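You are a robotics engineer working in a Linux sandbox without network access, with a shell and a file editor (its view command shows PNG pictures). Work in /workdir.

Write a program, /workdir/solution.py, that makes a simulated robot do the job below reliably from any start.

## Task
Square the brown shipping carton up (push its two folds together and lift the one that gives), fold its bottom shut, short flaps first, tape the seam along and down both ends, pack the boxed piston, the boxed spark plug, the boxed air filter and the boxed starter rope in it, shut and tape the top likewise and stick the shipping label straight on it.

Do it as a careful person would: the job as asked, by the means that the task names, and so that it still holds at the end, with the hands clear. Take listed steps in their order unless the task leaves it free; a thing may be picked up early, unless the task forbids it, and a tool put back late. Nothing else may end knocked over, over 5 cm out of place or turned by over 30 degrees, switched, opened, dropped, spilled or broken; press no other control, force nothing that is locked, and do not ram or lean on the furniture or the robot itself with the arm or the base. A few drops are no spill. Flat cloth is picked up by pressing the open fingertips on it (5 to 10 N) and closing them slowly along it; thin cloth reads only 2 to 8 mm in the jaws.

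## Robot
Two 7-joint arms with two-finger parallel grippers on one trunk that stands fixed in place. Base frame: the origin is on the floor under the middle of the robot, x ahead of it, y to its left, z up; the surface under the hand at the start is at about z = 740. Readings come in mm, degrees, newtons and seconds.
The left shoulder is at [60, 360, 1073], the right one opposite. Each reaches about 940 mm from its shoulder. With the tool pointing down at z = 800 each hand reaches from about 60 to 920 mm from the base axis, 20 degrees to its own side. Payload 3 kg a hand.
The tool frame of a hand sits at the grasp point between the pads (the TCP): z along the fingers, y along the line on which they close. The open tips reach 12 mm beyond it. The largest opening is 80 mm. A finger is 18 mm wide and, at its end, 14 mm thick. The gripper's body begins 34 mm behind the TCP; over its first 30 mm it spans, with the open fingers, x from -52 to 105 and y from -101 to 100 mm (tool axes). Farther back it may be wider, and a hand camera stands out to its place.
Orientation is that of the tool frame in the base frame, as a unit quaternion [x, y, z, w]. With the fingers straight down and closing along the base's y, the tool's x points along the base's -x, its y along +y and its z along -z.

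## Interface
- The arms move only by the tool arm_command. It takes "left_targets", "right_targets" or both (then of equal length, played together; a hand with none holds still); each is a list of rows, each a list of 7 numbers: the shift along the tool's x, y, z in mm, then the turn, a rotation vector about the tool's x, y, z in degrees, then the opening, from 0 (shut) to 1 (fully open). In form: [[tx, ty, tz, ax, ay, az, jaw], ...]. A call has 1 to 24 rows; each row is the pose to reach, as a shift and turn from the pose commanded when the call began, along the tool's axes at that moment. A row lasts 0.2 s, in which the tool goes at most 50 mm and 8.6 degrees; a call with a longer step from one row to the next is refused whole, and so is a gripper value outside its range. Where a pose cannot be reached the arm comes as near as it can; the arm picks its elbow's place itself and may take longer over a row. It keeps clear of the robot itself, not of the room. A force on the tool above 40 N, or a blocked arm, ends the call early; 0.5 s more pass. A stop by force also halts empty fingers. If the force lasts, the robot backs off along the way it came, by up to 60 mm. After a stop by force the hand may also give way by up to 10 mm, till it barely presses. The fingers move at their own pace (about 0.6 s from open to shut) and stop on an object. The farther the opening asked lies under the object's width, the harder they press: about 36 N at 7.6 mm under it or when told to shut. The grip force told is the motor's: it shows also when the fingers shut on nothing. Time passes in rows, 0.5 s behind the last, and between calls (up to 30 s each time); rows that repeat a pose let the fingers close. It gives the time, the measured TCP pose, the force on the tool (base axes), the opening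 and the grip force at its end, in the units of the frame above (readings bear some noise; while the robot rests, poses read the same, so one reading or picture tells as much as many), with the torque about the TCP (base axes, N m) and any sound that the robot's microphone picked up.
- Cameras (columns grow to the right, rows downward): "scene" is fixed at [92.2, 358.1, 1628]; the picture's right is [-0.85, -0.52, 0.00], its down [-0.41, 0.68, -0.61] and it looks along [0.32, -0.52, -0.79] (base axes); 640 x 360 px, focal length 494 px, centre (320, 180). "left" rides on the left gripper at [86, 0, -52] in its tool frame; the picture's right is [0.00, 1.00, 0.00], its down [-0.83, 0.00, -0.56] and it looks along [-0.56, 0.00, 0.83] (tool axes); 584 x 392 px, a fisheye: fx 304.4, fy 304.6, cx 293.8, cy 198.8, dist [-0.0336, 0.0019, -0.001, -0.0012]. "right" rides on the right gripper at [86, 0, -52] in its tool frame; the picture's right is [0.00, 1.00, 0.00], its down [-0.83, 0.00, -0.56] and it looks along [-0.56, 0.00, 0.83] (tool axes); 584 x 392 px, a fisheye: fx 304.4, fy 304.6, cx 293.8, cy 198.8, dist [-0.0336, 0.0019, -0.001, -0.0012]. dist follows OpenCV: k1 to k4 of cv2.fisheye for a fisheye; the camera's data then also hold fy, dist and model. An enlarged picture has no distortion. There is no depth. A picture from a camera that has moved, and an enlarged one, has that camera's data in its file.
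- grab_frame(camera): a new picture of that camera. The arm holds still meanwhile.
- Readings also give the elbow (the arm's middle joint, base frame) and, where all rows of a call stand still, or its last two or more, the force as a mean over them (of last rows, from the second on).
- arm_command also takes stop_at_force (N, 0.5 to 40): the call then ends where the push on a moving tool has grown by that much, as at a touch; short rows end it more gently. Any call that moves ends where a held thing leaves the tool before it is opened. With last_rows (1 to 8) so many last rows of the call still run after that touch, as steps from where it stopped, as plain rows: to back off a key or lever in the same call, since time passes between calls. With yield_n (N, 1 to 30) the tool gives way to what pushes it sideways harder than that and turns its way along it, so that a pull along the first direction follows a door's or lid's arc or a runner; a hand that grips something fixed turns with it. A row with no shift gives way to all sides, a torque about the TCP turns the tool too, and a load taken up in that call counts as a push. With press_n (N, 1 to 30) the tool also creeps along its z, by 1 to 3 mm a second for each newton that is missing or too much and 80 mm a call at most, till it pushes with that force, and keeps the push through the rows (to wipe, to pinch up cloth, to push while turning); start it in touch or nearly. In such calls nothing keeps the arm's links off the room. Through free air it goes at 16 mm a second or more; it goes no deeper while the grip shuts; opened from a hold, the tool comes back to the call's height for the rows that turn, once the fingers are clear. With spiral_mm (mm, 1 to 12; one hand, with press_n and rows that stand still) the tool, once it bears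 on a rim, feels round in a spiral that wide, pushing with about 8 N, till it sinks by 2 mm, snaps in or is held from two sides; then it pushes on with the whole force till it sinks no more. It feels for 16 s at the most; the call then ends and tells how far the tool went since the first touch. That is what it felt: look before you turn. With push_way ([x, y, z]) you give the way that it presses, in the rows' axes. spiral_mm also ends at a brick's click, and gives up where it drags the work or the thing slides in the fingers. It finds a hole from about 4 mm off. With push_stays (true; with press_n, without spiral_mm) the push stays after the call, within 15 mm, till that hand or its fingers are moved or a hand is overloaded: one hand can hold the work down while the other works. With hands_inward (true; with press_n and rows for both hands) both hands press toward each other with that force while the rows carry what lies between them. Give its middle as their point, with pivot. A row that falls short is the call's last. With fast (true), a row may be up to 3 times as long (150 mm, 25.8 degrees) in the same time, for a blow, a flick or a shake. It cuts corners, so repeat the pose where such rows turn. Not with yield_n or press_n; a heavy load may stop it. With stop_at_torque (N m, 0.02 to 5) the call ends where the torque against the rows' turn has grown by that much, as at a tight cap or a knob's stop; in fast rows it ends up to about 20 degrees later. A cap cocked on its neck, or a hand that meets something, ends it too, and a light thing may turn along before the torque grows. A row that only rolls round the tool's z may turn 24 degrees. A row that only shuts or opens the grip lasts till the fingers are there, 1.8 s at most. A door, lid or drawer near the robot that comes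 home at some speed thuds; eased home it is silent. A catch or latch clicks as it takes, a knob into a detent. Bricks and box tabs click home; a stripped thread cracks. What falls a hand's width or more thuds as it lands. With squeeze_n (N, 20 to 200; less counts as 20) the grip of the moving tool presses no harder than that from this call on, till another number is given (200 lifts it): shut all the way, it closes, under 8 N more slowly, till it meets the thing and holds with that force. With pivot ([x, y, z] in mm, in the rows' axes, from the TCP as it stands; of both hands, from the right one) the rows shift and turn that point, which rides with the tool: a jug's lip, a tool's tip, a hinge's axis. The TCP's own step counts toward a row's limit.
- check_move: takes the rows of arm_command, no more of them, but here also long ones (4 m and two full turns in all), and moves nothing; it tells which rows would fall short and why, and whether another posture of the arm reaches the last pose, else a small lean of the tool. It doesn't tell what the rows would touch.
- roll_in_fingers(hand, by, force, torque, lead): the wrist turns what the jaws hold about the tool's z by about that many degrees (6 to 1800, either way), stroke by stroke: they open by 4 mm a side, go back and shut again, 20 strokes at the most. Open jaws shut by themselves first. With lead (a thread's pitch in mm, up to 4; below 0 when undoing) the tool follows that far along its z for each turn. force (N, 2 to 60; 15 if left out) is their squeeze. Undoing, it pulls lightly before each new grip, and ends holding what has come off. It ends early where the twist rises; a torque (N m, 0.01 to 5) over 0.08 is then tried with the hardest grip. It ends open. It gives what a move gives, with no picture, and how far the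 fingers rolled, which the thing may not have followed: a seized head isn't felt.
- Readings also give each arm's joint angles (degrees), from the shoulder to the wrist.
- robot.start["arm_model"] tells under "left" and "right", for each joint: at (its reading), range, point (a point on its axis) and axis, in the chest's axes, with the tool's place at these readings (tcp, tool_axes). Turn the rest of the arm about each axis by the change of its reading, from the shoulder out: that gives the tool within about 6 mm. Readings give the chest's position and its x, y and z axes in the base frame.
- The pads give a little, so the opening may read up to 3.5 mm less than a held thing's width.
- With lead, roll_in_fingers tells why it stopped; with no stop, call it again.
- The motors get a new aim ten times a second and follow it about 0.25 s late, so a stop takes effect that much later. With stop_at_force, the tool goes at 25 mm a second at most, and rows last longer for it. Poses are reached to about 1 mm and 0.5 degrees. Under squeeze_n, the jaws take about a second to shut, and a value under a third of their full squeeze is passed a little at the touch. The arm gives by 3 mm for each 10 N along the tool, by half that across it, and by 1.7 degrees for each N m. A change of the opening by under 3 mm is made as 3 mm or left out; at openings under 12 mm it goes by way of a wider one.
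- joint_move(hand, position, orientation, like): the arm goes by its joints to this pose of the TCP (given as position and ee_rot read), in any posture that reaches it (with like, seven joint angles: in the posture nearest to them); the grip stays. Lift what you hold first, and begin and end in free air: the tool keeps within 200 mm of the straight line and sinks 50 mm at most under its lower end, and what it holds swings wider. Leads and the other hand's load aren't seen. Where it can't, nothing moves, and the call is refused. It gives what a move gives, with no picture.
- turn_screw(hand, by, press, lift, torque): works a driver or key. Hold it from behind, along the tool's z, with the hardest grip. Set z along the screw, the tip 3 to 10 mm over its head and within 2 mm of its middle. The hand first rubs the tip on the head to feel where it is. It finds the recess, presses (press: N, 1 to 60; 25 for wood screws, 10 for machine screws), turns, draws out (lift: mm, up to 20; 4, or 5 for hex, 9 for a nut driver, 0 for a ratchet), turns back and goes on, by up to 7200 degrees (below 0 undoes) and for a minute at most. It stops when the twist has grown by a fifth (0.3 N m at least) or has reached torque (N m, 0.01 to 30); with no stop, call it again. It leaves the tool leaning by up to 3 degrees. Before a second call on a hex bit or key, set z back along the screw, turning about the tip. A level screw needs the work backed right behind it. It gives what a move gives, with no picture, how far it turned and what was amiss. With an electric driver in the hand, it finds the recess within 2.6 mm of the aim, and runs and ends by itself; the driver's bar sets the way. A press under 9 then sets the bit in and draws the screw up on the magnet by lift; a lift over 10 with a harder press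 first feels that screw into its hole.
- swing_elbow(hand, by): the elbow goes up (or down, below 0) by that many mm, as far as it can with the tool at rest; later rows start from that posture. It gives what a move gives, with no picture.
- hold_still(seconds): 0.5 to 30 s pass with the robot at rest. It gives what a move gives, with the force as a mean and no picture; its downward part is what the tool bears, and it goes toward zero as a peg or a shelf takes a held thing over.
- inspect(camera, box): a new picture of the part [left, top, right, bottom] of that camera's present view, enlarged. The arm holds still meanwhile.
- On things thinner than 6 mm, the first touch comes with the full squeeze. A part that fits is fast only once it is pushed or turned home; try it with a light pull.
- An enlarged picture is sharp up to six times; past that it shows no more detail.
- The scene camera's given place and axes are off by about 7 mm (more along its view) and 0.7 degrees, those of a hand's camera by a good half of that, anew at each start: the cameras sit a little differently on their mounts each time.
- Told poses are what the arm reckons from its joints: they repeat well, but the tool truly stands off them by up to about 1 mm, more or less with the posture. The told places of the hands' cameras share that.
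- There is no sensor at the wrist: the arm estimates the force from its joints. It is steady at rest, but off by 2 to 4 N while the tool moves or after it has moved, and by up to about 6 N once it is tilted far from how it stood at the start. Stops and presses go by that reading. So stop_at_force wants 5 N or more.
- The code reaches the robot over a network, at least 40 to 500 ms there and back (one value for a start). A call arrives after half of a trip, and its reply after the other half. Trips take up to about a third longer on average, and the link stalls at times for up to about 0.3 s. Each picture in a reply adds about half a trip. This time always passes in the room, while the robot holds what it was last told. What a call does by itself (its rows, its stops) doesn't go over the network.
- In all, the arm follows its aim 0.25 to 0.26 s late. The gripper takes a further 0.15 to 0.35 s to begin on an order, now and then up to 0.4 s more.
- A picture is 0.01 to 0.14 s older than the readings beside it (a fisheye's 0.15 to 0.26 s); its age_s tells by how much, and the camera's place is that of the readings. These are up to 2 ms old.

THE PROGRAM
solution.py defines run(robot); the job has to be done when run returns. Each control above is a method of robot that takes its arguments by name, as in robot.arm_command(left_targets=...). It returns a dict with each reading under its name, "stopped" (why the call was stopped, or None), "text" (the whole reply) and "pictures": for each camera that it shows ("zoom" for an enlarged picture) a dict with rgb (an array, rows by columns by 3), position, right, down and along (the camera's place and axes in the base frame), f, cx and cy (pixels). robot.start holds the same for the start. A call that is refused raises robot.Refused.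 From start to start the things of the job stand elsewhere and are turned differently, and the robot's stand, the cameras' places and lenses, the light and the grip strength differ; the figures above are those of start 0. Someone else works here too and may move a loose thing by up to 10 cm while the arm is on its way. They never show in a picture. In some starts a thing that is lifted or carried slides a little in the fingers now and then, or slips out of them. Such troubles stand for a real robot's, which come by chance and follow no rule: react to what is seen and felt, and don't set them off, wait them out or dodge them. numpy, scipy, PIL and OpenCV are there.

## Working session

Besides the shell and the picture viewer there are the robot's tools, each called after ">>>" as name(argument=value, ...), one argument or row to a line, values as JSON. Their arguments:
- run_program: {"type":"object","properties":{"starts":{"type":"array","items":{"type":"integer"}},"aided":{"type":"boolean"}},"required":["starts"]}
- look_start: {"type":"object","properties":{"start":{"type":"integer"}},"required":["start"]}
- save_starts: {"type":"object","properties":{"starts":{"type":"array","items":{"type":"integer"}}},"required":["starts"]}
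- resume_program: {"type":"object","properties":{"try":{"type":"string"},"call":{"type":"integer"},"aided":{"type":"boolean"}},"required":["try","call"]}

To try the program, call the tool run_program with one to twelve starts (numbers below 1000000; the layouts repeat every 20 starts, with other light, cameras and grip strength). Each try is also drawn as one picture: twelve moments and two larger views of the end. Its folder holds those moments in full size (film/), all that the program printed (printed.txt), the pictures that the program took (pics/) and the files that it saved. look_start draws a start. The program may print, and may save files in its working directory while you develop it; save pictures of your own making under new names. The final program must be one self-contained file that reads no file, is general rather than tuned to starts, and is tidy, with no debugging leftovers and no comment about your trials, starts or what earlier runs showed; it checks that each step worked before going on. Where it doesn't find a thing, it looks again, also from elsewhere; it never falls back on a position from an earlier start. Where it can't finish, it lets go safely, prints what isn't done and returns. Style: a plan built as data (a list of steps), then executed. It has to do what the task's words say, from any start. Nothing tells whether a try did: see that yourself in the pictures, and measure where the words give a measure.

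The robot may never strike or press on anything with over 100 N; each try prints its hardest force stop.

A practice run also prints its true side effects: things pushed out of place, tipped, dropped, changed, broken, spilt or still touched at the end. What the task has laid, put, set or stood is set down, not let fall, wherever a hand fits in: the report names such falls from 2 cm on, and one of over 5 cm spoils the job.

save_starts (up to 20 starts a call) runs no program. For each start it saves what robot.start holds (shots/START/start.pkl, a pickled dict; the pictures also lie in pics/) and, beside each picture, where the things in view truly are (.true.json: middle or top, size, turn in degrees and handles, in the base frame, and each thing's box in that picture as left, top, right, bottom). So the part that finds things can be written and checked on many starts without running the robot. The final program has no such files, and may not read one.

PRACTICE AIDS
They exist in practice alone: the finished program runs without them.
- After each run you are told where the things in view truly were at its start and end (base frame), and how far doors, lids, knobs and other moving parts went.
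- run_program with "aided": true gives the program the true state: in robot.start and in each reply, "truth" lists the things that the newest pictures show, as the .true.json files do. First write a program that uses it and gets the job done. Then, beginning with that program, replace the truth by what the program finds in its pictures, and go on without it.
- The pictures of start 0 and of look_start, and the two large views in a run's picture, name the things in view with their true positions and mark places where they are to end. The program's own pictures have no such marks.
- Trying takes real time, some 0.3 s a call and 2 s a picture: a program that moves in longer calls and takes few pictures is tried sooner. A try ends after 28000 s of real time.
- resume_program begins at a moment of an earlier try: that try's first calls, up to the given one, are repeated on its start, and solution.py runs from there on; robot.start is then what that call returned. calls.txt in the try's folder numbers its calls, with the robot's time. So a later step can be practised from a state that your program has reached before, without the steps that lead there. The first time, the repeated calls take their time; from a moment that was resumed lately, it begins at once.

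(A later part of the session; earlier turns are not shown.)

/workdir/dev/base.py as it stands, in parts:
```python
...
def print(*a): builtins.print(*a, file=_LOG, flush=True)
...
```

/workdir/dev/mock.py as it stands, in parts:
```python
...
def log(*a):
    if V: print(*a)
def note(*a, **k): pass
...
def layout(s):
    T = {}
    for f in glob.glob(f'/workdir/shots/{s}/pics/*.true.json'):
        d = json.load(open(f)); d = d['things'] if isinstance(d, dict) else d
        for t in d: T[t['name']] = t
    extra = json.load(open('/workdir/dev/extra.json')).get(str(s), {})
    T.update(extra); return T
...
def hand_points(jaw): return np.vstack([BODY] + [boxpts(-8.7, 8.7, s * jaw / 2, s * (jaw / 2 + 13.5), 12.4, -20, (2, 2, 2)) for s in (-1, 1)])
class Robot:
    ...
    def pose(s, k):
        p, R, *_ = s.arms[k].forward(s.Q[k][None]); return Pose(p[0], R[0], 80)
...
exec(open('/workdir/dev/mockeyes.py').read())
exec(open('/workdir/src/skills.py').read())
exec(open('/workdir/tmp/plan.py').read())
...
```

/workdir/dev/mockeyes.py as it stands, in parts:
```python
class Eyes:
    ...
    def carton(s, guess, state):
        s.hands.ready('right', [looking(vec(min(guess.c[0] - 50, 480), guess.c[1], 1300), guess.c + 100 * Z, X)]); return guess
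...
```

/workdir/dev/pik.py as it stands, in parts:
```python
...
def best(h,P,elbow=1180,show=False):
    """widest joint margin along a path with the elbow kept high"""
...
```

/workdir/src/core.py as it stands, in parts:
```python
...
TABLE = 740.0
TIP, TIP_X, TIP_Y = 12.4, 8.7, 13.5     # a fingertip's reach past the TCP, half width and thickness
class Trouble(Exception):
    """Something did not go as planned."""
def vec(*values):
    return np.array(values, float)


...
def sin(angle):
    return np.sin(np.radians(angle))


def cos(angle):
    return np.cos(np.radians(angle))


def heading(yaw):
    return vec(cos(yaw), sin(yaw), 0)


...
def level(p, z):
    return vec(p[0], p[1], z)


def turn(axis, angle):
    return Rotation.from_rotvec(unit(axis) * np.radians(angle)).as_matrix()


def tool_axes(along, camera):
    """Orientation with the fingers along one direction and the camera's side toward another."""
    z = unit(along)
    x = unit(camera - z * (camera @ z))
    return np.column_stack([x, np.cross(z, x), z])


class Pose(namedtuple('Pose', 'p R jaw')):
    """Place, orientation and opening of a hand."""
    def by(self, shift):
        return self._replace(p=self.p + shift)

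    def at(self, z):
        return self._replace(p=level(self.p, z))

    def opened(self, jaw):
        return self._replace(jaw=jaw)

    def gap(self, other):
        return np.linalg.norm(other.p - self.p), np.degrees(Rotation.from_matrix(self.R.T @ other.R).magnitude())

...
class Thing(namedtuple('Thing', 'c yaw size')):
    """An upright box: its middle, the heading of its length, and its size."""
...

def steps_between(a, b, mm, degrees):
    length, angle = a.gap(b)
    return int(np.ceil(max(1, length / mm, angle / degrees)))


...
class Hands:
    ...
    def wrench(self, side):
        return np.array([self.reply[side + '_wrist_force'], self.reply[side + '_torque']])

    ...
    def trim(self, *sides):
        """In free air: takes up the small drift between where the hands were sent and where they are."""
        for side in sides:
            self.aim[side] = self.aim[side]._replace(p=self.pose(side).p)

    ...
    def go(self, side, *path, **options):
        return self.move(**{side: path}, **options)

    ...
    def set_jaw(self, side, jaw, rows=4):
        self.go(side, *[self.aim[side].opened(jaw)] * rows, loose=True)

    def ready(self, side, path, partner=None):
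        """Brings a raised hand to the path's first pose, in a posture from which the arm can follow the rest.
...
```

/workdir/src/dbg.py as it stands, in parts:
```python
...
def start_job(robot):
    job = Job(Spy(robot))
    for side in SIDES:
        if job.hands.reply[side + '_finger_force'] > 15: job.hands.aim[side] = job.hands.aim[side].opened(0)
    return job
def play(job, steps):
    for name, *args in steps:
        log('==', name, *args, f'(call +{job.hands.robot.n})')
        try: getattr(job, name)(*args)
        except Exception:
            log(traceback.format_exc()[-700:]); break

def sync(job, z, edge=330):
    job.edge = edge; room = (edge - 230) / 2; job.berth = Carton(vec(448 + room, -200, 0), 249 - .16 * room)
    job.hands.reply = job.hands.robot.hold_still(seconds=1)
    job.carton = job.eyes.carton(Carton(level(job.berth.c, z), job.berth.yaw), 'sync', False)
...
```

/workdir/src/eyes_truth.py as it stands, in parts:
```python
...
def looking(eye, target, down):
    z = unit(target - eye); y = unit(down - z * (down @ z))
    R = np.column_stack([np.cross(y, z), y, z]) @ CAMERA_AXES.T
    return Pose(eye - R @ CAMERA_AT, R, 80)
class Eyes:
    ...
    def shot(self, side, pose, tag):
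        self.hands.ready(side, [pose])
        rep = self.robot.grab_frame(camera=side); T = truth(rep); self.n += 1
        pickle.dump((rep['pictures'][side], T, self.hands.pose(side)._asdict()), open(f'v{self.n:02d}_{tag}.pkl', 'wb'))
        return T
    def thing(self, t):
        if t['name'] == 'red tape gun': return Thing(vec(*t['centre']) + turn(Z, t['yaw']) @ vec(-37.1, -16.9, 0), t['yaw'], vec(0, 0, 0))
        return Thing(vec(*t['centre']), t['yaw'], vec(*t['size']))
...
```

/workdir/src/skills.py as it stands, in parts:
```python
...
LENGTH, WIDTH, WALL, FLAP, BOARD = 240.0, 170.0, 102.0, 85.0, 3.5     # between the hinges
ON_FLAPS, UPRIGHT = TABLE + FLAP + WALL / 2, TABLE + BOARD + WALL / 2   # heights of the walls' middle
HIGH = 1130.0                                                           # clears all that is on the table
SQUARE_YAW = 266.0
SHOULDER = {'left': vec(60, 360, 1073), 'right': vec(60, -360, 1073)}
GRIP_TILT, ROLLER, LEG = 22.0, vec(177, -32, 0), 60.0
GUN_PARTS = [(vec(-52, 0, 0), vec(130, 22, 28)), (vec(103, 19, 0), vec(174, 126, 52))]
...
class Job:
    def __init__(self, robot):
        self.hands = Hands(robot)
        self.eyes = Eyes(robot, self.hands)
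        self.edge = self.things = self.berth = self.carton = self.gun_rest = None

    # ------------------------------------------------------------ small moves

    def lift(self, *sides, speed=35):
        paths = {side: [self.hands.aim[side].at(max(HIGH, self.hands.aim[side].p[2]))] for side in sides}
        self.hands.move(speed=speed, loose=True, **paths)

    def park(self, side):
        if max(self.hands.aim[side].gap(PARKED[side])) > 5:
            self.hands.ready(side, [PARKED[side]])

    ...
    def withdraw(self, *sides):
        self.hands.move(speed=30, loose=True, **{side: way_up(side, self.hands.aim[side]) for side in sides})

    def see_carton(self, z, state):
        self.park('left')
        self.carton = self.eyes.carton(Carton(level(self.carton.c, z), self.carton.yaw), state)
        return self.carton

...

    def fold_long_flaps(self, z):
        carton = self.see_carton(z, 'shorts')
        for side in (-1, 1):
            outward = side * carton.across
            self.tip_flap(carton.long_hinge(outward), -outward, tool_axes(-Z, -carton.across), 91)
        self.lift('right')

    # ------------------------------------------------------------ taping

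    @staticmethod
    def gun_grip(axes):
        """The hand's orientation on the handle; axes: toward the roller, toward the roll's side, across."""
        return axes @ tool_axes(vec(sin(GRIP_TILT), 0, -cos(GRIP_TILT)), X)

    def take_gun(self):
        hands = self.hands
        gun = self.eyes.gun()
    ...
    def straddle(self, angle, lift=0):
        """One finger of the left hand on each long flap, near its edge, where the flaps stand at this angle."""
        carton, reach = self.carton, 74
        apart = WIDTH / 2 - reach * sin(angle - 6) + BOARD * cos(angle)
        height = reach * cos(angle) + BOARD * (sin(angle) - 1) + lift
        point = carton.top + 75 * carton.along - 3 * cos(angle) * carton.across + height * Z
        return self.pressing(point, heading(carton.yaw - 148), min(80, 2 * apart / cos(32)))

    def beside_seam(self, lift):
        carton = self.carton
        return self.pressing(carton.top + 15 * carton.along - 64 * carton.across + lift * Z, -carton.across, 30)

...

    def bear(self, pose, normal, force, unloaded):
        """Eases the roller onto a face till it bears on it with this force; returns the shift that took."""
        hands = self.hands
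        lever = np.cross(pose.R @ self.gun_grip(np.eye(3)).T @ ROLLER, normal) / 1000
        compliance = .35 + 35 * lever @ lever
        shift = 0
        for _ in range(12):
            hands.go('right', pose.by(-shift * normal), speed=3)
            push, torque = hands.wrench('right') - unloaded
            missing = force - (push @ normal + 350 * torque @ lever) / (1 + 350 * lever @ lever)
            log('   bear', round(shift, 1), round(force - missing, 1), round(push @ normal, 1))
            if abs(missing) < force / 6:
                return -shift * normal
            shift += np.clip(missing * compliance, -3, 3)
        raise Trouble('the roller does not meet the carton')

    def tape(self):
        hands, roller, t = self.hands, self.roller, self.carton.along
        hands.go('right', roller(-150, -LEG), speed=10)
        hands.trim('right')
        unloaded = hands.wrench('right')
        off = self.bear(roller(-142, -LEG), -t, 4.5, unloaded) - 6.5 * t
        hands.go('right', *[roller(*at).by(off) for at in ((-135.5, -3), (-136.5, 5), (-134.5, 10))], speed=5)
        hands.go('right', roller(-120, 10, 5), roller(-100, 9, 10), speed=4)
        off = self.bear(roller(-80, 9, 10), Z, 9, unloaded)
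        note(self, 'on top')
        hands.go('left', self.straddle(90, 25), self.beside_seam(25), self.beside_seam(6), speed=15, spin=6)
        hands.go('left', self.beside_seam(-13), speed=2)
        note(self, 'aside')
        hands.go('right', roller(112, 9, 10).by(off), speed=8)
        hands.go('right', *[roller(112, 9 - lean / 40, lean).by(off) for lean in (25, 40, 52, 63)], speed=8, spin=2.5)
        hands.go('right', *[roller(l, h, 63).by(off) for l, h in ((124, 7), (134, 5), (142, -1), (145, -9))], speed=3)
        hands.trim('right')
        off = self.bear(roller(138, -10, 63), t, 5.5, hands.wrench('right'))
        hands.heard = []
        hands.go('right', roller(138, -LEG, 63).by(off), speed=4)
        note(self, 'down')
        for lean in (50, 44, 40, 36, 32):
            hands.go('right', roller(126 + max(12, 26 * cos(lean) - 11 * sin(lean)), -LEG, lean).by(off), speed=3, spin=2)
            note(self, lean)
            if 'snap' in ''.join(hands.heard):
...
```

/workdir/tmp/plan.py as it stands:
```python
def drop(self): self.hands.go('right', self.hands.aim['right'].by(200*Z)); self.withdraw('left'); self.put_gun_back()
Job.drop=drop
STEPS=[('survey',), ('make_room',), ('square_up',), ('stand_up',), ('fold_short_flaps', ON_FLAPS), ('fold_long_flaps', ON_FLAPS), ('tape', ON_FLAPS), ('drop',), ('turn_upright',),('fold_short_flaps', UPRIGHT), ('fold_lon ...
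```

View /workdir/tmp/a.png

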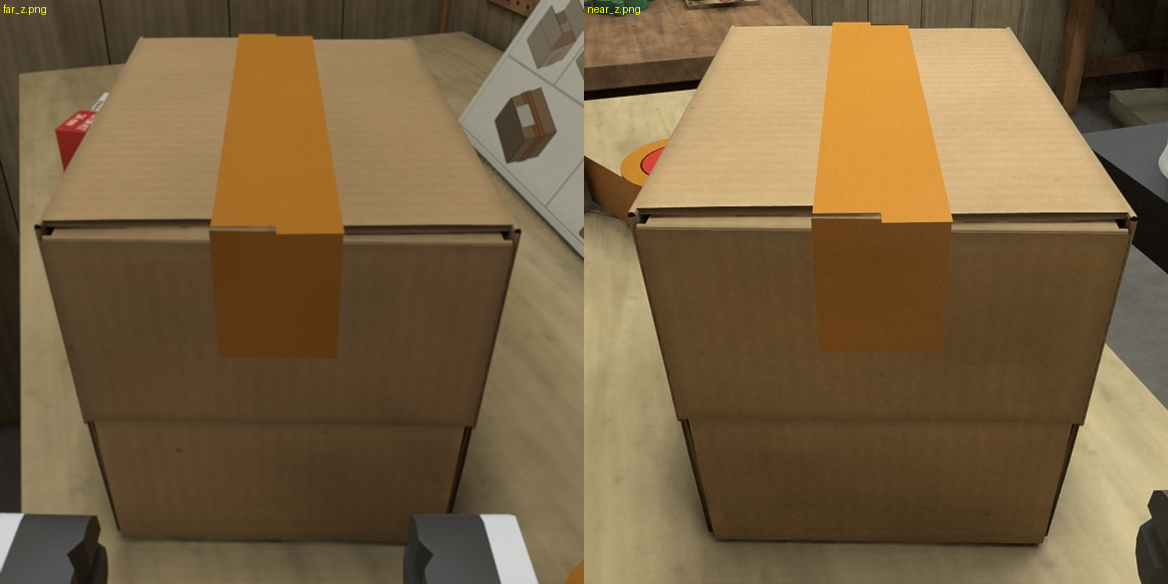

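```bash
cd /workdir
python3 - <<'EOF'
s=open('src/skills.py').read()
i=s.index('    def bear(self')
s=s[:i]+'''    def bear(self, pose, normal, force, unloaded):
        """Eases the roller onto a face till it bears on it with this force; returns the shift that took."""
        hands = self.hands
        arm = pose.R @ self.gun_grip(np.eye(3)).T @ ROLLER / 1000
        compliance = .35 + 35 * np.sum(np.cross(arm, normal) ** 2)
        weights = vec(1, 18)[:, None]
        wrenches = np.array([(weights * [axis, np.cross(arm, axis)]).ravel() for axis in np.eye(3)]).T
        shift = 0
        for _ in range(12):
            hands.go('right', pose.by(-shift * normal), speed=3)
            missing = force - normal @ np.linalg.lstsq(wrenches, (weights * (hands.wrench('right') - unloaded)).ravel())[0]
            log('   bear', round(shift, 1), round(force - missing, 1), hands.wrench('right')[0] - unloaded[0])
            if abs(missing) < force / 6:
                return -shift * normal
            shift += np.clip(missing * compliance, -3, 3)
        raise Trouble('the roller does not meet the carton')

    def tape(self):
        hands, roller, t = self.hands, self.roller, self.carton.along
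        hands.go('right', roller(-150, -LEG), speed=10)
        hands.trim('right')
        unloaded = hands.wrench('right')
        off = self.bear(roller(-142, -LEG), -t, 4.5, unloaded) - 6.5 * t
        hands.go('right', *[roller(*at).by(off) for at in ((-135.5, -3), (-136.5, 5), (-134.5, 10))], speed=5)
        hands.go('right', roller(-120, 10, 5), roller(-100, 9, 10), speed=4)
        off = self.bear(roller(-80, 9, 10), Z, 9, unloaded)
        note(self, 'on top')
        hands.go('left', self.straddle(90, 25), self.beside_seam(25), self.beside_seam(6), speed=15, spin=6)
        hands.go('left', self.beside_seam(-14), speed=2)
        note(self, 'aside')
        hands.go('right', roller(112, 9, 10).by(off), speed=8)
        hands.go('right', *[roller(112, 9 - lean / 40, lean).by(off) for lean in (25, 40, 52, 63)], speed=8, spin=2.5)
        hands.go('right', *[roller(l, h, 63).by(off) for l, h in ((124, 7), (134, 5), (143, -1), (147, -19), (143, -19))], speed=4)
        hands.trim('right')
        unloaded = hands.wrench('right')
        off = self.bear(roller(139, -19, 63), t, 6, unloaded)
        off += self.bear(roller(139, -40, 63).by(off), t, 6, unloaded)
        hands.heard = []
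        hands.go('right', roller(139, -LEG, 63).by(off), speed=4)
        note(self, 'down')
        for lean in (50, 44, 41, 38, 35, 32):
            hands.go('right', roller(128 + max(12, 26 * cos(lean) - 11 * sin(lean)), -LEG, lean).by(off), speed=3, spin=2)
            note(self, lean)
            if 'snap' in ''.join(hands.heard):
                break
        else:
            raise Trouble('the tape is not cut')
        hands.go('right', roller(165, -LEG, lean), speed=5)
        hands.go('right', roller(200, 60, 25), speed=15)
        note(self, 'off')
        self.withdraw('left')
'''
s=s.replace("vec(177, -32, 0), 60.0","vec(177, -32, 0), 62.0")
open('src/skills.py','w').write(s)
EOF
cat dev/mock.py dev/mockeyes.py; cat tmp/lay.py; python3 tmp/lay.py
```

```text
"""usage: python3 dev/mock.py layouts... ; kinematic dry run of the plan in tmp/plan.py"""
import sys, os, pickle, json, glob, builtins, traceback, time
os.chdir('/workdir/tmp')
exec(open('/workdir/src/core.py').read())
np.set_printoptions(precision=0, suppress=True, linewidth=200)
V = os.environ.get('V')
def log(*a):
    if V: print(*a)
def note(*a, **k): pass
shot = note
CAMERA_AT = vec(86, 0, -52)
CAMERA_AXES = np.column_stack([Y, vec(-.827, 0, -.562), vec(-.562, 0, .827)])
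def looking(eye, target, down):
    z = unit(target - eye); y = unit(down - z * (down @ z))
    R = np.column_stack([np.cross(y, z), y, z]) @ CAMERA_AXES.T
    return Pose(eye - R @ CAMERA_AT, R, 80)
def layout(s):
    T = {}
    for f in glob.glob(f'/workdir/shots/{s}/pics/*.true.json'):
        d = json.load(open(f)); d = d['things'] if isinstance(d, dict) else d
        for t in d: T[t['name']] = t
    extra = json.load(open('/workdir/dev/extra.json')).get(str(s), {})
    T.update(extra); return T
def boxpts(x0, x1, y0, y1, z0, z1, n=(3, 3, 3)): return [(x, y, z) for x in np.linspace(x0, x1, n[0]) for y in np.linspace(y0, y1, n[1]) for z in np.linspace(z0, z1, n[2])]
BODY = np.array(boxpts(-20, 20, -100, 100, -36, -100, (2, 11, 3)) + boxpts(-52, -28, -16, 16, -46, -82, (2, 2, 2)) + [(x, y, z) for y in (-13, 13) for x, z in ((78, -48), (95, -59), (115, -72), (105, -90))])
def hand_points(jaw): return np.vstack([BODY] + [boxpts(-8.7, 8.7, s * jaw / 2, s * (jaw / 2 + 13.5), 12.4, -20, (2, 2, 2)) for s in (-1, 1)])
class Robot:
    class Refused(Exception): pass
    def __init__(s, n):
        s.start = pickle.load(open(f'/workdir/shots/{n}/start.pkl', 'rb')); s.T = layout(n)
        s.arms = {k: Arm(s.start, k) for k in SIDES}; s.Q = {k: vec(*s.start[k + '_joint angles']) for k in SIDES}
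        s.aim = {k: s.pose(k) for k in SIDES}; s.t = 0; s.reset(); s.calls = 0; s.jaw = {k: 80 for k in SIDES}
    def reset(s): s.worst = {'left': 99, 'right': 99, 'apart': 999, 'leaf': 999, 'obj': (999, '')}; s.jm = 0
    def pose(s, k):
        p, R, *_ = s.arms[k].forward(s.Q[k][None]); return Pose(p[0], R[0], 80)
    def reply(s, stopped=None, text=''):
        r = dict(stopped=stopped, text=text, time=s.t); s.calls += 1
        for k in SIDES:
            q = s.pose(k); r[k + '_position'] = q.p; r[k + '_ee_rot'] = Rotation.from_matrix(q.R).as_quat(); r[k + '_gripper_width'] = s.jaw[k]
            r[k + '_wrist_force'] = vec(0, 0, 0); r[k + '_joint angles'] = s.Q[k]; r[k + '_finger_force'] = 0
        return r
    def check(s):
        B = {k: s.arms[k].balls(s.Q[k][None]) for k in SIDES}; r = B['left'][1]
        for k in SIDES:
            s.worst[k] = min(s.worst[k], s.arms[k].comfort(s.Q[k][None], None)[0])
            c = B[k][0][0]; x0 = s.edge + 415; h = np.clip(c[:, 2], 740, 1005)
            d = np.linalg.norm([np.maximum(0, x0 + (h - 740) * .3 - c[:, 0]), np.maximum(0, abs(c[:, 1] + 240) - 270), c[:, 2] - h], axis=0) - r
            if V == '2' and d.min() < min(0, s.worst['leaf']): print(k, d.argmin(), c[d.argmin()], s.Q[k])
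            s.worst['leaf'] = min(s.worst['leaf'], d.min())
            q = s.pose(k); P = q.p + hand_points(s.jaw[k]) @ q.R.T
            for name, box in s.boxes.items():
                if (name.startswith('gun') or name == s.skip) and s.step in s.allowed: continue
                d = abs((P - box.c) @ box.axes) - box.size / 2; d = np.linalg.norm(np.maximum(d, 0), axis=1) + np.minimum(d.max(1), 0)
                e = abs((c[14:19] - box.c) @ box.axes) - box.size / 2; e = np.linalg.norm(np.maximum(e, 0), axis=1) - r[14:19]
                s.worst['obj'] = min(s.worst['obj'], (min(d.min(), e.min()), k[0] + ':' + name))
        s.worst['apart'] = min(s.worst['apart'], (cdist(B['left'][0][0], B['right'][0][0]) - r - r[:, None]).min())
    def arm_command(s, **kw):
        rows = {k: kw[k + '_targets'] for k in SIDES if k + '_targets' in kw}; st = dict(s.aim); n = len(next(iter(rows.values()))); assert n <= 24
        for i in range(n):
            for k, rr in rows.items():
                row = np.array(rr[i]); q = Pose(st[k].p + st[k].R @ row[:3], st[k].R @ Rotation.from_rotvec(row[3:6], degrees=True).as_matrix(), 80)
                g = s.aim[k].gap(q); assert kw.get('fast') or (g[0] <= 50.01 and g[1] <= 8.61), g
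                s.aim[k] = q; s.jaw[k] = row[6] * 80
                for _ in range(3): s.Q[k] = np.clip(s.arms[k].step(s.Q[k][None], q)[0][0], s.arms[k].low, s.arms[k].high)
                if max(s.pose(k).gap(q)) > 2: s.aim[k] = s.pose(k); return s.reply(None, 'out of reach')
            s.check(); s.t += .2
        s.t += .9
        return s.reply('as much as was asked' if 'stop_at_force' in kw else None)
    def joint_move(s, hand, position, orientation, like):
        q = Pose(vec(*position), Rotation.from_quat(orientation).as_matrix(), 80); Q = vec(*like)
        for _ in range(5): Q = s.arms[hand].step(Q[None], q)[0][0]
        Q0 = s.Q[hand]; keep = dict(s.worst)
        for k in np.linspace(0, 1, 9):
            s.Q[hand] = Q0 + k * (Q - Q0); s.check()
        s.worst.update({k: keep[k] for k in SIDES})
        s.aim[hand] = q; s.jm += 1; s.t += 3.5; log('    jm', hand, Q); return s.reply()
    def hold_still(s, seconds): s.t += seconds; return s.reply()
NAMES = ['q1','q2','q3','q4','q5','q6','q7','sing','elbz','wall','wristz','mast','other']
def parts(arm, q, other=None):
    Q = q[None]; centres, radii = arm.balls(Q); elbow, wrist = centres[:, 5:7].mean(1), centres[:, 14:16]
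    m = [*np.minimum(Q - arm.low, arm.high - Q)[0], q[5] - 3, (elbow[0, 2] - 1020) / 4, (480 - elbow[0, 1]) / 3, (wrist[..., 2].min() - 820) / 2, (np.hypot(centres[..., 0], centres[..., 1]) - radii - 60).min() / 3,
         99 if other is None else (cdist(centres[0], other) - radii[:, None] - radii).min() / 2]
    return f'{NAMES[int(np.argmin(m))]}={min(m):.0f}'
_bp = Arm.best_posture
def best_posture(self, path, now, others):
    tr, m = _bp(self, path, now, others)
    self.why = 'first pose unreachable' if tr is None else f'{m:.0f}: ' + ' '.join(parts(self, q, o) + ('' if max(Pose(*[a[0] for a in self.forward(q[None])[:2]], 0).gap(p)) < 2 else '(FAR)') for q, o, p in zip(tr, others, path)) + f' q0={tr[0]}'
    if V and m < 8: print('      ', self.why)
    return tr, m
Arm.best_posture = best_posture
exec(open('/workdir/dev/mockeyes.py').read())
exec(open('/workdir/src/skills.py').read())
exec(open('/workdir/tmp/plan.py').read())
def dry(n, flat=None, steps=None):
    robot = Robot(n); robot.edge = robot.T['red tape gun']['centre'][0] - 214; job = Job(robot); robot.boxes = job.eyes.boxes(); robot.skip = None; robot.allowed = ('tape', 'drop', 'pack', 'label'); out = []; t0 = time.process_time()
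    if flat: job.eyes.flat = Thing(vec(*flat[:2], 745), flat[2], vec(410, 272, 10)); robot.boxes = {}; robot.edge = 500
    res = []
    for name, *args in steps or STEPS:
        robot.reset(); bad = ''; robot.step = name
        try: getattr(job, name)(*args)
        except Trouble as e: bad = ' !!' + str(e) + ' @' + ','.join(f.name for f in traceback.extract_tb(e.__traceback__)[2:]) + ('\n      ' + job.hands.arms[str(e).split()[1]].why if 'posture' in str(e) else '')
        if name == 'make_room' and not bad: f0 = job.eyes.flat; job.eyes.flat = f = job.room_for_squaring(f0); out.append(f'{f0.c[:2]}{f0.yaw:.0f}>{(f.c - f0.c)[:2]}{f.yaw:.0f}')
        w = robot.worst; msg = f"{name[:12]}[l{w['left']:.0f} r{w['right']:.0f} a{w['apart']:.0f} f{w['leaf']:.0f} {w['obj'][1]}{w['obj'][0]:.0f} j{robot.jm}]{bad}"
        if V or bad or min(w['left'], w['right']) < 6 or w['apart'] < 12 or w['leaf'] < 5 or w['obj'][0] < 6: out.append(msg)
        log(msg); res.append('X' if bad else f"{min(w['left'], w['right']):.0f}" + 'lr'[int(w['left'] > w['right'])])
        if bad: break
    if flat: return res
    print(n, f'e{robot.edge:.0f} t{robot.t:.0f}', *([] if V else out), flush=True)
for n in map(int, sys.argv[1:]): dry(n)
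class Eyes:
    def __init__(s, robot, hands):
        s.T, s.hands = robot.T, hands; c = s.T['brown shipping carton']
        s.flat = Thing(level(vec(*c['centre']) + 85 * heading(c['yaw']), TABLE + 5), c['yaw'] % 360, vec(410, 272, 10))
    def thing(self, t):
        if t['name'] == 'red tape gun': return Thing(vec(*t['centre']) + turn(Z, t['yaw']) @ vec(-37.1, -16.9, 0), t['yaw'], vec(0, 0, 0))
        return Thing(vec(*t['centre']), t['yaw'], vec(*t['size']))
    def survey(s):
        s.hands.ready('right', [looking(vec(430, -450, 1260), vec(560, -450, 740), X)]); s.hands.ready('left', [looking(vec(450, 200, 1260), vec(580, 200, 740), X)])
        return s.T['red tape gun']['centre'][0] - 214, {k.split()[-1]: s.thing(t) for k, t in s.T.items() if 'carton' not in k and 'leaflet' not in k}
    def flat_carton(s):
        s.hands.ready('right', [looking(vec(430, -200, 1260), vec(560, -200, 740), X)]); return s.flat
    def carton(s, guess, state):
        s.hands.ready('right', [looking(vec(min(guess.c[0] - 50, 480), guess.c[1], 1300), guess.c + 100 * Z, X)]); return guess
    def gun(s):
        s.hands.ready('right', [looking(vec(470, -490, 1200), vec(550, -490, 740), X)]); return s.thing(s.T['red tape gun'])
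    def boxes(s):
        B = {k.split()[-1]: s.thing(t) for k, t in s.T.items() if 'carton' not in k and 'leaflet' not in k}
        g = B.pop('gun'); B['gunA'] = g.part(vec(-52, 0, 0), vec(130, 22, 28)); B['gunB'] = g.part(vec(71, 28, 0), vec(100, 100, 52)); B['gunC'] = g.part(vec(177, -32, 0), vec(24, 24, 52))
        return B
import json,glob
for s in range(20):
    T={}
    for f in glob.glob(f'shots/{s}/pics/*.true.json'):
        d=json.load(open(f)); d=d['things'] if isinstance(d,dict) else d
        for t in d: T[t['name']]=t
    def g(n):
        t=[v for k,v in T.items() if k.endswith(n)]
        if not t: return '      -      '
        t=t[0]; c=t.get('centre') or t.get('top'); return '%4d,%4d,%4d'%(c[0],c[1],t.get('yaw',0))
    print(s,'|'.join(g(n) for n in ['tape gun','shipping carton','leaflet','piston','plug','filter','rope','label']))
print(list(T))
0       -      | 420,-132, -89| 779,-184, -82| 419, 200, -29| 392, 298,  90| 530,  92, 147| 361, 101,-157| 646, 185, -99
1  494,-506,   2| 370, -94, -80| 842,-188, -92| 414, 261, 123| 376, 151, -75| 515, 216,-117| 550,  36, -71| 659, 170,-106
2  444,-506,   2| 400,-113, -81| 759,-203,-102| 337,  72,-147| 286, 224, -74| 413, 319,-176| 450, 114,  18| 567, 167, -97
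3       -      | 505, -54, -82|      -      | 410, 161,-121| 430, 283,  68| 533, 198,-176| 553, 120,  91| 633, 239, -87
4       -      | 589,-122, -97|      -      | 440,  63, 103| 629, 345, -25| 636, 242, 171| 528, 167, 108| 710,  98, -94
5       -      | 390, -67, -90| 785,-230, -96| 473, 143, -25| 376, 122,  89| 414, 241,-115| 507, 383, -95| 657, 142, -54
6  544,-506,   2| 477,-141, -10|      -      | 421,  69, -45| 410, 267,-120| 545, 341, 159| 531, 146,-133| 703, 159, -86
7       -      | 630, -45, -90|      -      | 482, 267, -86| 600, 364, -82| 566, 221,-174| 736, 314,  76| 770, 200, -90
8       -      | 483,-115, -98|      -      | 358, 124,-129| 373, 234,-138| 535, 256,  11| 506,  74,  97| 654, 141, -59
9       -      | 602, -99,-119|      -      | 660, 317,  73| 414, 133, -86| 653, 166,-174| 535, 155,  61| 796,  69, -52
10       -      | 494, -84,-102| 827,-256, -86| 482, 272,  89| 484, 361,-106| 555, 142,  74| 447, 157,-144| 736,  59, -90
11       -      | 543,  16, -73| 914,-200, -87| 728,  46, 156| 396, 196, -42| 530, 336, -47| 552, 210, -86| 665, 265,-100
12       -      | 526,-108, -63|      -      | 702, 282,  49| 425, 104, 106| 627, 197,-174| 506, 104, 100| 733, 150, -77
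13       -      | 580, -95, -90|      -      | 519, 248,-150| 625, 142,-115| 640, 289,-136| 502, 122, 109| 720, 150, -90
14  594,-506,   2| 669, -99, -94|      -      | 445, 160, 167| 452, 254,  89| 567, 220,-159| 549, 108,  12| 741, 195, -64
15       -      | 558, -82,-103|      -      | 438, 133, -67| 655, 300, 103| 556, 242,-158| 542, 113, -68| 760, 175, -74
16  494,-506,   2| 429,-137, -95| 807,-297, -80| 339,  64, -28| 332, 168, 100| 539, 292,-178| 482, 113,  58| 686,  93, -66
17       -      | 485, -92, -84|      -      | 475, 125, -27| 471, 299,-166| 579, 263,  88| 575, 132,  79| 706, 104,-102
18       -      | 547,-132, -78|      -      | 510,  48,  49| 432, 210,  66| 686, 247,   5| 636, 109,-129| 752, 130, -95
19       -      | 625, -93,-107|      -      | 496, 128,  58| 448, 313, -64| 547, 308, 109| 579, 135,-175| 676, 148,-105
['brown shipping carton', 'boxed piston', 'brown shipping carton inside', 'boxed spark plug', 'boxed air filter', 'boxed starter rope', 'shipping label', 'label feeder', 'brown shipping carton back bottom flap', 'brown shipping carton back wall', 'brown shipping carton left bottom flap', 'brown shipping carton front bottom flap', 'brown shipping carton back top flap', 'brown shipping carton left wall', 'brown shipping carton front top flap', 'brown shipping carton left top flap']
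```

```bash
cd /workdir && cat > tmp/s3.py <<'EOF'
import sys; sys.argv=sys.argv[:1]
exec(open('/workdir/dev/mock.py').read())
def dist(box,P):
    d = abs((P - box.c) @ box.axes) - box.size / 2; return (np.linalg.norm(np.maximum(d, 0), axis=1) + np.minimum(d.max(1), 0)).min()
for n in range(20):
    T=layout(n); B={k.split()[-1]: Thing(vec(*t['centre']), t['yaw'], vec(*t['size'])) for k,t in T.items() if 'carton' not in k and 'leaflet' not in k and 'gun' not in k}
    edge=T['red tape gun']['centre'][0]-214; room=(edge-230)/2
    B['carton']=Thing(vec(448+room,-200,835),249-.16*room,vec(247,177,190))
    if n==0: print({k:v.size for k,v in B.items()})
    out=[]
    for name in ('piston','plug','filter','rope'):
        it=B.pop(name); res=[]
        for k in range(4):
            yaw=it.yaw+90*k; width=it.size[(k+1)%2]
            if width>60: continue
            R=tool_axes(-Z,heading(yaw)); p=level(it.c-10*heading(yaw),max(TABLE+18,TABLE+it.size[2]-8))
            P=p+hand_points(width+20)@R.T
            res.append(min((dist(b,P),m[:4]) for m,b in B.items()))
        out.append(name[:4]+' '+' '.join(f'{d:.0f}{m if d<10 else ""}' for d,m in res))
    print(n,' | '.join(out))
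EOF
python3 tmp/s3.py
```

```text
{'piston': array([52., 52., 56.]), 'plug': array([86., 26., 26.]), 'filter': array([80., 54., 34.]), 'rope': array([50., 75., 30.]), 'label': array([ 76., 114.,   0.]), 'feeder': array([120., 118.,  75.]), 'carton': array([247., 177., 190.])}
0 pist 23 34 29 18 | plug 97 77 | filt -1feed 13 | rope 56 99
1 pist 25 31 41 41 | plug 24 21 | filt 13 13 | rope 30 41
2 pist 44 40 48 43 | plug 22 35 | filt 67 76 | rope -10feed -17feed
3 pist 37 28 55 38 | plug 20 23 | filt 3rope 1feed | rope 15 22
4 pist 56 24 13 19 | plug 20 20 | filt 14 29 | rope 66 56
5 pist 47 31 56 19 | plug 36 36 | filt 82 73 | rope 141 128
6 pist 35 28 54 41 | plug 41 38 | filt 59 63 | rope 44 28
7 pist 27 41 7filt 21 | plug 32 24 | filt 84 47 | rope -11feed 6feed
8 pist 33 34 53 53 | plug 61 63 | filt 30 16 | rope 42 19
9 pist 84 53 83 57 | plug 24 24 | filt 37 46 | rope 101 109
10 pist 52 10plug 36 10plug | plug 84 107 | filt 13 23 | rope 127 139
11 pist 54 84 42 66 | plug 58 41 | filt 16 29 | rope 6feed 9labe
12 pist 9labe 17 10feed 18 | plug 4rope 6rope | filt -0feed -0feed | rope 62 51
13 pist 51 32 38 31 | plug -20feed -19feed | filt 0feed -1feed | rope 86 61
14 pist 10 26 10plug 26 | plug 20 20 | filt 31 16 | rope 56 52
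15 pist 35 52 16 32 | plug 20 16 | filt 35 32 | rope 67 84
16 pist 14 49 25 30 | plug 34 45 | filt 76 66 | rope 64 55
17 pist 47 21 28 9rope | plug 35 35 | filt 58 56 | rope 16 6labe
18 pist 34 39 54 50 | plug 88 89 | filt 13 -4feed | rope 10 0feed
19 pist 20 15 9rope 30 | plug 20 20 | filt 73 46 | rope -16feed -16feed
```

```bash
cd /workdir && python3 - <<'EOF'
s=open('src/core.py').read()
s=s.replace('''

def steps_between''','''
    def distance(self, points):
        """The least distance to the points, below 0 if one lies inside."""
        beyond = abs((points - self.c) @ self.axes) - self.size / 2
        return np.min(np.linalg.norm(np.maximum(beyond, 0), axis=1) + np.minimum(beyond.max(1), 0))


def grid(*spans):
    return np.stack(np.meshgrid(*[np.linspace(*span) for span in spans]), -1).reshape(-1, len(spans))


def hand_points(pose):
    """Points on the parts of a hand that come near things: fingers, body, the block and the camera."""
    fingers = [grid((-TIP_X, TIP_X, 2), (k * pose.jaw / 2, k * (pose.jaw / 2 + TIP_Y), 2), (-30, TIP, 4)) for k in (-1, 1)]
    parts = [grid((-20, 20, 3), (-100, 100, 21), (-100, -35, 3)), grid((-52, -28, 2), (-16, 16, 3), (-82, -46, 2)),
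             grid((78, 100, 2), (-13, 13, 2), (-48, -48, 1)), grid((115, 115, 1), (-13, 13, 2), (-90, -64, 2))]
    return pose.p + np.vstack(fingers + parts) @ pose.R.T


def steps_between''')
open('src/core.py','w').write(s)
s=open('src/skills.py').read()
s=s.replace('''    # ------------------------------------------------------------ taping
''','''    # ------------------------------------------------------------ packing

    def grip_on(self, item, obstacles, final):
        """The grip across a box that best clears its neighbours, rolled if need be, and how far the box then hangs below the TCP."""
        options = []
        for quarter in range(4):
            length, width = item.size[[quarter % 2, 1 - quarter % 2]]
            toward = heading(item.yaw + 90 * quarter)
            point = item.c + np.clip(49 - length / 2, 0, length / 2 - 11) * toward
            for roll in (0, -6, 6, -12, 12, -17, 17) if width < 62 else ():
                jaw = width + 22
                height = max(item.size[2] - 8 + abs(roll) / 3, TIP + 5 + (jaw / 2 + TIP_Y) * abs(sin(roll)))
                pose = Pose(level(point, TABLE + height), turn(toward, roll) @ tool_axes(-Z, toward), jaw)
                room = min(thing.distance(hand_points(pose)) for thing in obstacles)
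                merit = min(room, 8) + min(room, 20) / 10 - abs(roll) / 4 - pose.gap(final)[1] / 200
                options.append((merit, room, pose, width, height - width / 2 * abs(sin(roll))))
        merit, room, *best = max(options, key=lambda option: option[0])
        log('   grip', round(room), best[0].R[:, 2], best[2])
        if room < 0:
            raise Trouble('there is no room for the hand')
        return best

    def pack(self, name):
        """Sets a box on the lower of two stacks in the carton's middle, where the short flaps pass them."""
        hands = self.hands
        carton = self.see_carton(UPRIGHT, 'empty')
        self.park('right')
        self.things.update(self.eyes.items())
        item = self.things.pop(name)
        side = min(self.stacks, key=self.stacks.get)
        outward = side * carton.across
        floor = Pose(level(carton.c + 28 * outward, TABLE + BOARD + self.stacks[side]), tool_axes(-Z, -outward), 0)
        grip, width, hang = self.grip_on(item, [*self.things.values(), Thing(level(carton.c, TABLE + 95), carton.yaw, vec(247, 177, 190))], floor)
        over, place = grip._replace(R=tool_axes(-Z, grip.R[:, 0])).at(CARRY), floor.by(hang * Z)
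        hands.ready('left', [over.at(HIGH), grip, over])
        hands.go('left', grip.by(70 * Z), speed=35)
        hands.trim('left')
        hands.go('left', grip.by(25 * Z), speed=15)
        hands.go('left', grip, speed=6)
        hands.set_jaw('left', 0, 6)
        note(self, 'gripped', at=item.c)
        hands.go('left', grip.opened(0).by(20 * Z), speed=6)
        hands.go('left', grip.opened(0).by(80 * Z), over.opened(0), speed=25)
        if abs(hands.pose('left').jaw - width) > 6:
            raise Trouble(f'the {name} is not in the hand')
        hands.ready('left', [place.at(CARRY), place])
        hands.go('left', place.by(175 * Z), speed=20)
        hands.trim('left')
        hands.go('left', place.by(110 * Z), speed=8)
        note(self, 'in')
        hands.go('left', place.by(14 * Z), speed=12)
        note(self, 'low')
        hands.go('left', place.by(-5 * Z), speed=3, touch=5)
        note(self, f'set {hands.pose("left").p[2] - place.p[2]:.1f}')
        hands.set_jaw('left', width + 18)
        hands.shift('left', 30 * Z, speed=8)
        hands.go('left', hands.aim['left'].at(CARRY), speed=20)
        self.lift('left')
        self.stacks[side] += item.size[2]

    # ------------------------------------------------------------ taping
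''')
s=s.replace("HIGH = 1130.0                                                           # clears all that is on the table","HIGH, CARRY = 1130.0, 1030.0                                            # clear all that is on the table")
s=s.replace("self.gun_rest = None\n","self.gun_rest = None\n        self.stacks = {1: 0, -1: 0}\n")
open('src/skills.py','w').write(s)
s=open('src/eyes_truth.py').read()
s+='''    def items(self):
        T = self.shot('left', looking(vec(450, 200, 1260), vec(580, 200, 740), X), 'items')
        return {k.split()[-1]: self.thing(t) for k, t in T.items() if 'carton' not in k and 'leaflet' not in k and 'gun' not in k and t['centre'][1] > -60}
    def label(self):
        return self.items()['label']
'''
open('src/eyes_truth.py','w').write(s)
s=open('dev/mockeyes.py').read()
s+='''    def items(s):
        s.hands.ready('left', [looking(vec(450, 200, 1260), vec(580, 200, 740), X)]); return {}
    def label(s):
        s.items(); return s.thing(s.T['shipping label'])
'''
open('dev/mockeyes.py','w').write(s)
EOF
tail -2 runs/041_start3/calls.txt
cat > tmp/r.py <<'EOF'
def run(robot):
    job = start_job(robot); sync(job, UPRIGHT); job.things = {}
    play(job, [('pack', n) for n in ('piston', 'plug', 'filter', 'rope')])
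    job.park('left'); note(job, 'packed', 'z1')
    play(job, [('fold_short_flaps', UPRIGHT), ('fold_long_flaps', UPRIGHT), ('see_carton', UPRIGHT, 'longs'), ('take_gun',), ('hold_shut',), ('tape',), ('park', 'left'), ('put_gun_back',)])
    note(job, 'end', 'z9')
EOF
src/mk eyes_truth.py tmp/r.py
```

```text
220 404.4 s grab_frame
221 404.6 s inspect
ok
```

>>> resume_program(
  try="041_start3",
  call=221,
  aided=true,
)

```text
start 3: the program ran to its end; ended at 578 s after 110 calls; force stops 1, the hardest at 56 N; side effects: sp plug was dropped, not set down; picture: runs/043_start3/film.png
truly, at the start (base frame, mm): brown shipping carton middle [505.0, -54.0, 742.0], turned -82.0 degrees; boxed piston middle [410.0, 161.0, 768.0], turned -121.0 degrees; brown shipping carton inside top [461.0, -61.0, 828.0], turned -82.0 degrees; boxed spark plug middle [430.0, 283.0, 753.0], turned 68.0 degrees; boxed air filter middle [533.0, 198.0, 757.0], turned -176.0 degrees; boxed starter rope middle [553.0, 120.0, 755.0], turned 91.0 degrees; shipping label middle [633.0, 239.0, 815.0], turned -87.0 degrees; brown shipping carton back top flap middle [623.0, -209.0, 752.0], turned to 0.0 degrees (shut 90.0, open 0.0); brown shipping carton back wall middle [530.0, -222.0, 752.0], turned to 178.0 degrees (shut 90.0, open 0.0); label feeder middle [659.0, 240.0, 777.0], turned -87.0 degrees; brown shipping carton front top flap middle [598.0, -41.0, 742.0], turned to 0.0 degrees (shut 90.0, open 0.0); brown shipping carton back bottom flap middle [437.0, -236.0, 752.0], turned to 0.0 degrees (shut 90.0, open 0.0); brown shipping carton left top flap middle [589.0, -7.0, 749.0], turned to 0.0 degrees (shut 90.0, open 0.0); brown shipping carton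 left wall middle [500.0, -19.0, 749.0], turned to 2.0 degrees (shut 90.0, open 0.0); brown shipping carton front bottom flap middle [413.0, -68.0, 742.0], turned to 0.0 degrees (shut 90.0, open 0.0); brown shipping carton left bottom flap middle [411.0, -32.0, 749.0], turned to 0.0 degrees (shut 90.0, open 0.0)
truly, at the end (base frame, mm): brown shipping carton middle [670.0, -99.0, 792.0], turned -123.0 degrees; boxed piston middle [630.0, -84.0, 772.0], turned -124.0 degrees; brown shipping carton inside top [597.0, -52.0, 748.0], turned -123.0 degrees; boxed spark plug middle [437.0, 301.0, 753.0], turned -180.0 degrees; boxed air filter middle [533.0, 200.0, 757.0], turned -175.0 degrees; boxed starter rope middle [562.0, 150.0, 755.0], turned 95.0 degrees; shipping label middle [633.0, 239.0, 815.0], turned -87.0 degrees; brown shipping carton back top flap middle [526.0, -1.0, 886.0], turned to -0.3 degrees (shut 90.0, open 0.0); brown shipping carton left top flap middle [640.0, 17.0, 842.0], turned to 86.1 degrees (shut 90.0, open 0.0); brown shipping carton right top flap middle [555.0, -119.0, 852.0], turned to 72.2 degrees (shut 90.0, open 0.0); brown shipping carton back wall middle [526.0, -1.0, 792.0], turned to 88.4 degrees (shut 90.0, open 0.0); brown shipping carton front top flap middle [670.0, -100.0, 886.0], turned to -0.6 degrees (shut 90.0, open 0.0); brown shipping carton left wall middle [664.0, 52.0, 792.0], turned to 91.6 degrees (shut 90.0, open 0.0); brown shipping carton back bottom flap middle [563.0, -24.0, 742.0], turned to 90.0 degrees (shut 90.0, open 0.0); brown shipping carton right wall middle [532.0, -153.0, 792.0], turned to 91.6 degrees (shut 90.0, open 0.0); brown shipping carton left bottom flap middle [640.0, 17.0, 745.0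], turned to 89.8 degrees (shut 90.0, open 0.0)
truly, parts that move: brown shipping carton back top flap turns from 90 (shut) to 0 (open) degrees: 0 at the start, -2.6 to 2.7 on the way, -0.3 at the end; brown shipping carton back wall turns from 90 (shut) to 0 (open) degrees: 178 at the start, 88.4 to 178 on the way, 88.4 at the end; brown shipping carton front top flap turns from 90 (shut) to 0 (open) degrees: 0 at the start, -0.7 to 0.8 on the way, -0.6 at the end; brown shipping carton back bottom flap turns from 90 (shut) to 0 (open) degrees: 0 at the start, 0 to 90.3 on the way, 90 at the end; brown shipping carton left top flap turns from 90 (shut) to 0 (open) degrees: 0 at the start, -0.9 to 156.8 on the way, 86.1 at the end; brown shipping carton left wall turns from 90 (shut) to 0 (open) degrees: 2 at the start, 2 to 91.6 on the way, 91.6 at the end; brown shipping carton front bottom flap turns from 90 (shut) to 0 (open) degrees: 0 at the start, 0 to 90.3 on the way, 90.1 at the end; brown shipping carton left bottom flap turns from 90 (shut) to 0 (open) degrees: 0 at the start, 0 to 90 on the way, 89.8 at the end
```

```bash
cd /workdir && dev/lg 130 190; dev/mv 2 1 z1 z9
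```

```text
runs/043_start3
   saw sync off [-1.9  0. ] -1.0 [572.0, -241.0, 792.0] -120 90 lw=88 rb=90 rw=88
== pack piston (call +2)
   jm left [ 10. -33.  -0. 142.  -0.  71.  10.]
   saw empty off [0. 0.] 0.0 [572.0, -241.0, 792.0] -120 90 lw=88 rw=88
   grip 26 [ 0.  0. -1.] 48.0
   jm left [-26. -46.  44. 138.  31.  80. -29.]
[432] gripped | l d[ 0.2  0.2 -0.2] F[-3.1 -2.5 -0.3] w51.8 | [572.0, -241.0, 792.0] -120 90 bb=90 lb=90 lw=88
   jm left [50. 37.  2. 70. -1. 72. 22.]
[443] in | l d[-0.5  0.3  0.4] F[-2.5 -1.4 -2.2] w51.8 | [572.0, -241.0, 792.0] -120 90 bb=90 fb=90 lw=88 rw=88
[446] low | l d[-0.1  0.1  0.3] F[-3.5 -1.2 -1.4] w51.8 | [572.0, -241.0, 792.0] -120 90 bb=90 fb=90 lb=90 lw=88 rb=90 rw=88
[448] set -0.2 | l d[0. 0. 0.] F[-2.8 -2.3 -0.6] w51.8 | [572.0, -241.0, 792.0] -120 90 bb=90 fb=90 lb=90 lw=88 rb=90 rw=88
== pack plug (call +31)
   saw empty off [0. 0.] 0.0 [572.0, -241.0, 792.0] -120 90 lw=88 rw=88
   grip 21 [ 0.  0. -1.] 18.0
   jm left [ -16.  -35.   22.  141.   13.   73. -113.]
[478] gripped | l d[ 0.6  0.3 -0.6] F[-3.3 -2.1  0. ] w25.5 | [572.0, -241.0, 792.0] -120 90 lb=90 lw=88 rw=88
[490] in | l d[ 0.5  0.1 -0.7] F[-3.3 -0.4 -1.8] w25.5 | [572.0, -241.0, 792.0] -120 90 bb=90 fb=90 lw=88 rw=88
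[493] low | l d[-0.3  0.3 -1. ] F[-2.4 -2.1 -1.3] w25.5 | [572.0, -241.0, 792.0] -120 90 bb=90 fb=90 lb=90 lw=88 rb=90 rw=88
   > the left wrist leant on something, up to 46 N
   STOP stopped in row 6 (left hand): the arm was blocked (hand on something outside); the commanded pose is now the m
Traceback (most recent call last):
  File "solution.py", line 367, in play
    try: getattr(job, name)(*args)
         ~~~~~~~~~~~~~~~~~~^^^^^^^
  File "solution.py", line 760, in pack
    hands.go('left', place.by(-5 * Z), speed=3, touch=5)
    ~~~~~~~~^^^^^^^^^^^^^^^^^^^^^^^^^^^^^^^^^^^^^^^^^^^^
  File "solution.py", line 282, in go
    return self.move(**{side: path}, **options)
           ~~~~~~~~~^^^^^^^^^^^^^^^^^^^^^^^^^^^
  File "solution.py", line 276, in move
    raise Trouble(why)
<run_path>.Trouble: stopped in row 6 (left hand): the arm was blocked (hand on something outside); the commanded pose is now the measured one

   jm left [  8. -33.   1. 142.   1.  71.   9.]
   > the left wrist leant on something, up to 13 N
   > heard: thud
[500] packed | [610.0, -101.0, 792.0] -122 90 
== fold_short_flaps 794.5 (call +58)
   saw open off [ 37.9 141.5] -2.0 [610.0, -101.0, 792.0] -122 90 rw=88
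[510] edge | r d[0. 0. 0.] F[0.5 0.7 1.7] w0.0 | [610.0, -101.0, 792.0] -122 90 bb=90 fb=90 rb=90 rw=88
[515] tipped | r d[0.9 0.4 1.3] F[1.5 2.3 5.6] w0.0 | [610.0, -108.0, 792.0] -121 90 bb=90 fb=90 rb=90 rt=76 rw=88
[525] led | r d[1.  0.  2.3] F[2.9 1.9 8.7] w56.2 | [618.0, -98.0, 792.0] -122 90 bb=90 fb=90 lb=90 rb=90 rt=138 rw=88
[527] pinched | r d[ 0.2 -0.1  0. ] F[1.8 4.  5.3] w21.5 | [615.0, -108.0, 792.0] -124 90 bb=90 fb=90 lb=90 rb=90 rt=155 rw=88
   saw one short off [ 4. -8.] -2.0 [611.0, -113.0, 792.0] -124 90 lw=88 rt=84 rw=88
[542] edge | r d[0. 0. 0.] F[-1.2  1.7  2.8] w0.0 | [611.0, -113.0, 792.0] -124 90 bb=90 fb=90 lb=90 lw=88 rt=84
[548] tipped | r d[-0.4 -0.4  1.4] F[0.2 1.  5.8] w0.0 | [628.0, -92.0, 792.0] -122 90 bb=90 fb=90 lb=90 lt=38 lw=88 rt=83
[557] led | r d[ 0.5 -1.5  2. ] F[ 1.4 -3.   7.6] w55.5 | [636.0, -73.0, 792.0] -122 90 bb=90 fb=90 lb=90 lt=157 lw=88 rt=83
[559] pinched | r d[-0.   0.1  0.6] F[-1.6 -0.9  5.6] w22.9 | [640.0, -68.0, 792.0] -122 90 bb=90 fb=90 lb=90 lt=139 lw=88 rt=83
== fold_long_flaps 794.5 (call +98)
   saw shorts off [25.8 41.5] 1.0 [639.0, -69.0, 792.0] -123 90 lt=86 rt=71 rw=88
[573] edge | r d[0. 0. 0.] F[1.4 0.5 2.5] w0.0 | [639.0, -69.0, 792.0] -123 90 bb=90 lt=86 lw=88 rb=90 rt=71 rw=88
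   STOP stopped in row 6 (right hand): the force on the tool passed its limit at 56 N (the readings are from after the
ss), 91)
    ~~~~~~~~~~~~~^^^^^^^^^^^^^^^^^^^^^^^^^^^^^^^^^^^^^^^^^^^^^^^^^^^^^^^^^^^^^^^^^^^^^^^^^
  File "solution.py", line 669, in tip_flap
    hands.go('right', *[on_edge(angle) for angle in np.linspace(40, final, 5)], speed=8)
    ~~~~~~~~^^^^^^^^^^^^^^^^^^^^^^^^^^^^^^^^^^^^^^^^^^^^^^^^^^^^^^^^^^^^^^^^^^^^^^^^^^^^
  File "solution.py", line 282, in go
    return self.move(**{side: path}, **options)
           ~~~~~~~~~^^^^^^^^^^^^^^^^^^^^^^^^^^^
  File "solution.py", line 276, in move
    raise Trouble(why)
<run_path>.Trouble: stopped in row 6 (right hand): the force on the tool passed its limit at 56 N (the readings are from after the stop); the commanded pose is now the measured one

[578] end | r d[0. 0. 0.] F[1.3 2.3 2.6] w7.8 | [670.0, -99.0, 792.0] -123 90 bb=90 lb=90 lt=86 lw=92 rt=72 rw=92
```

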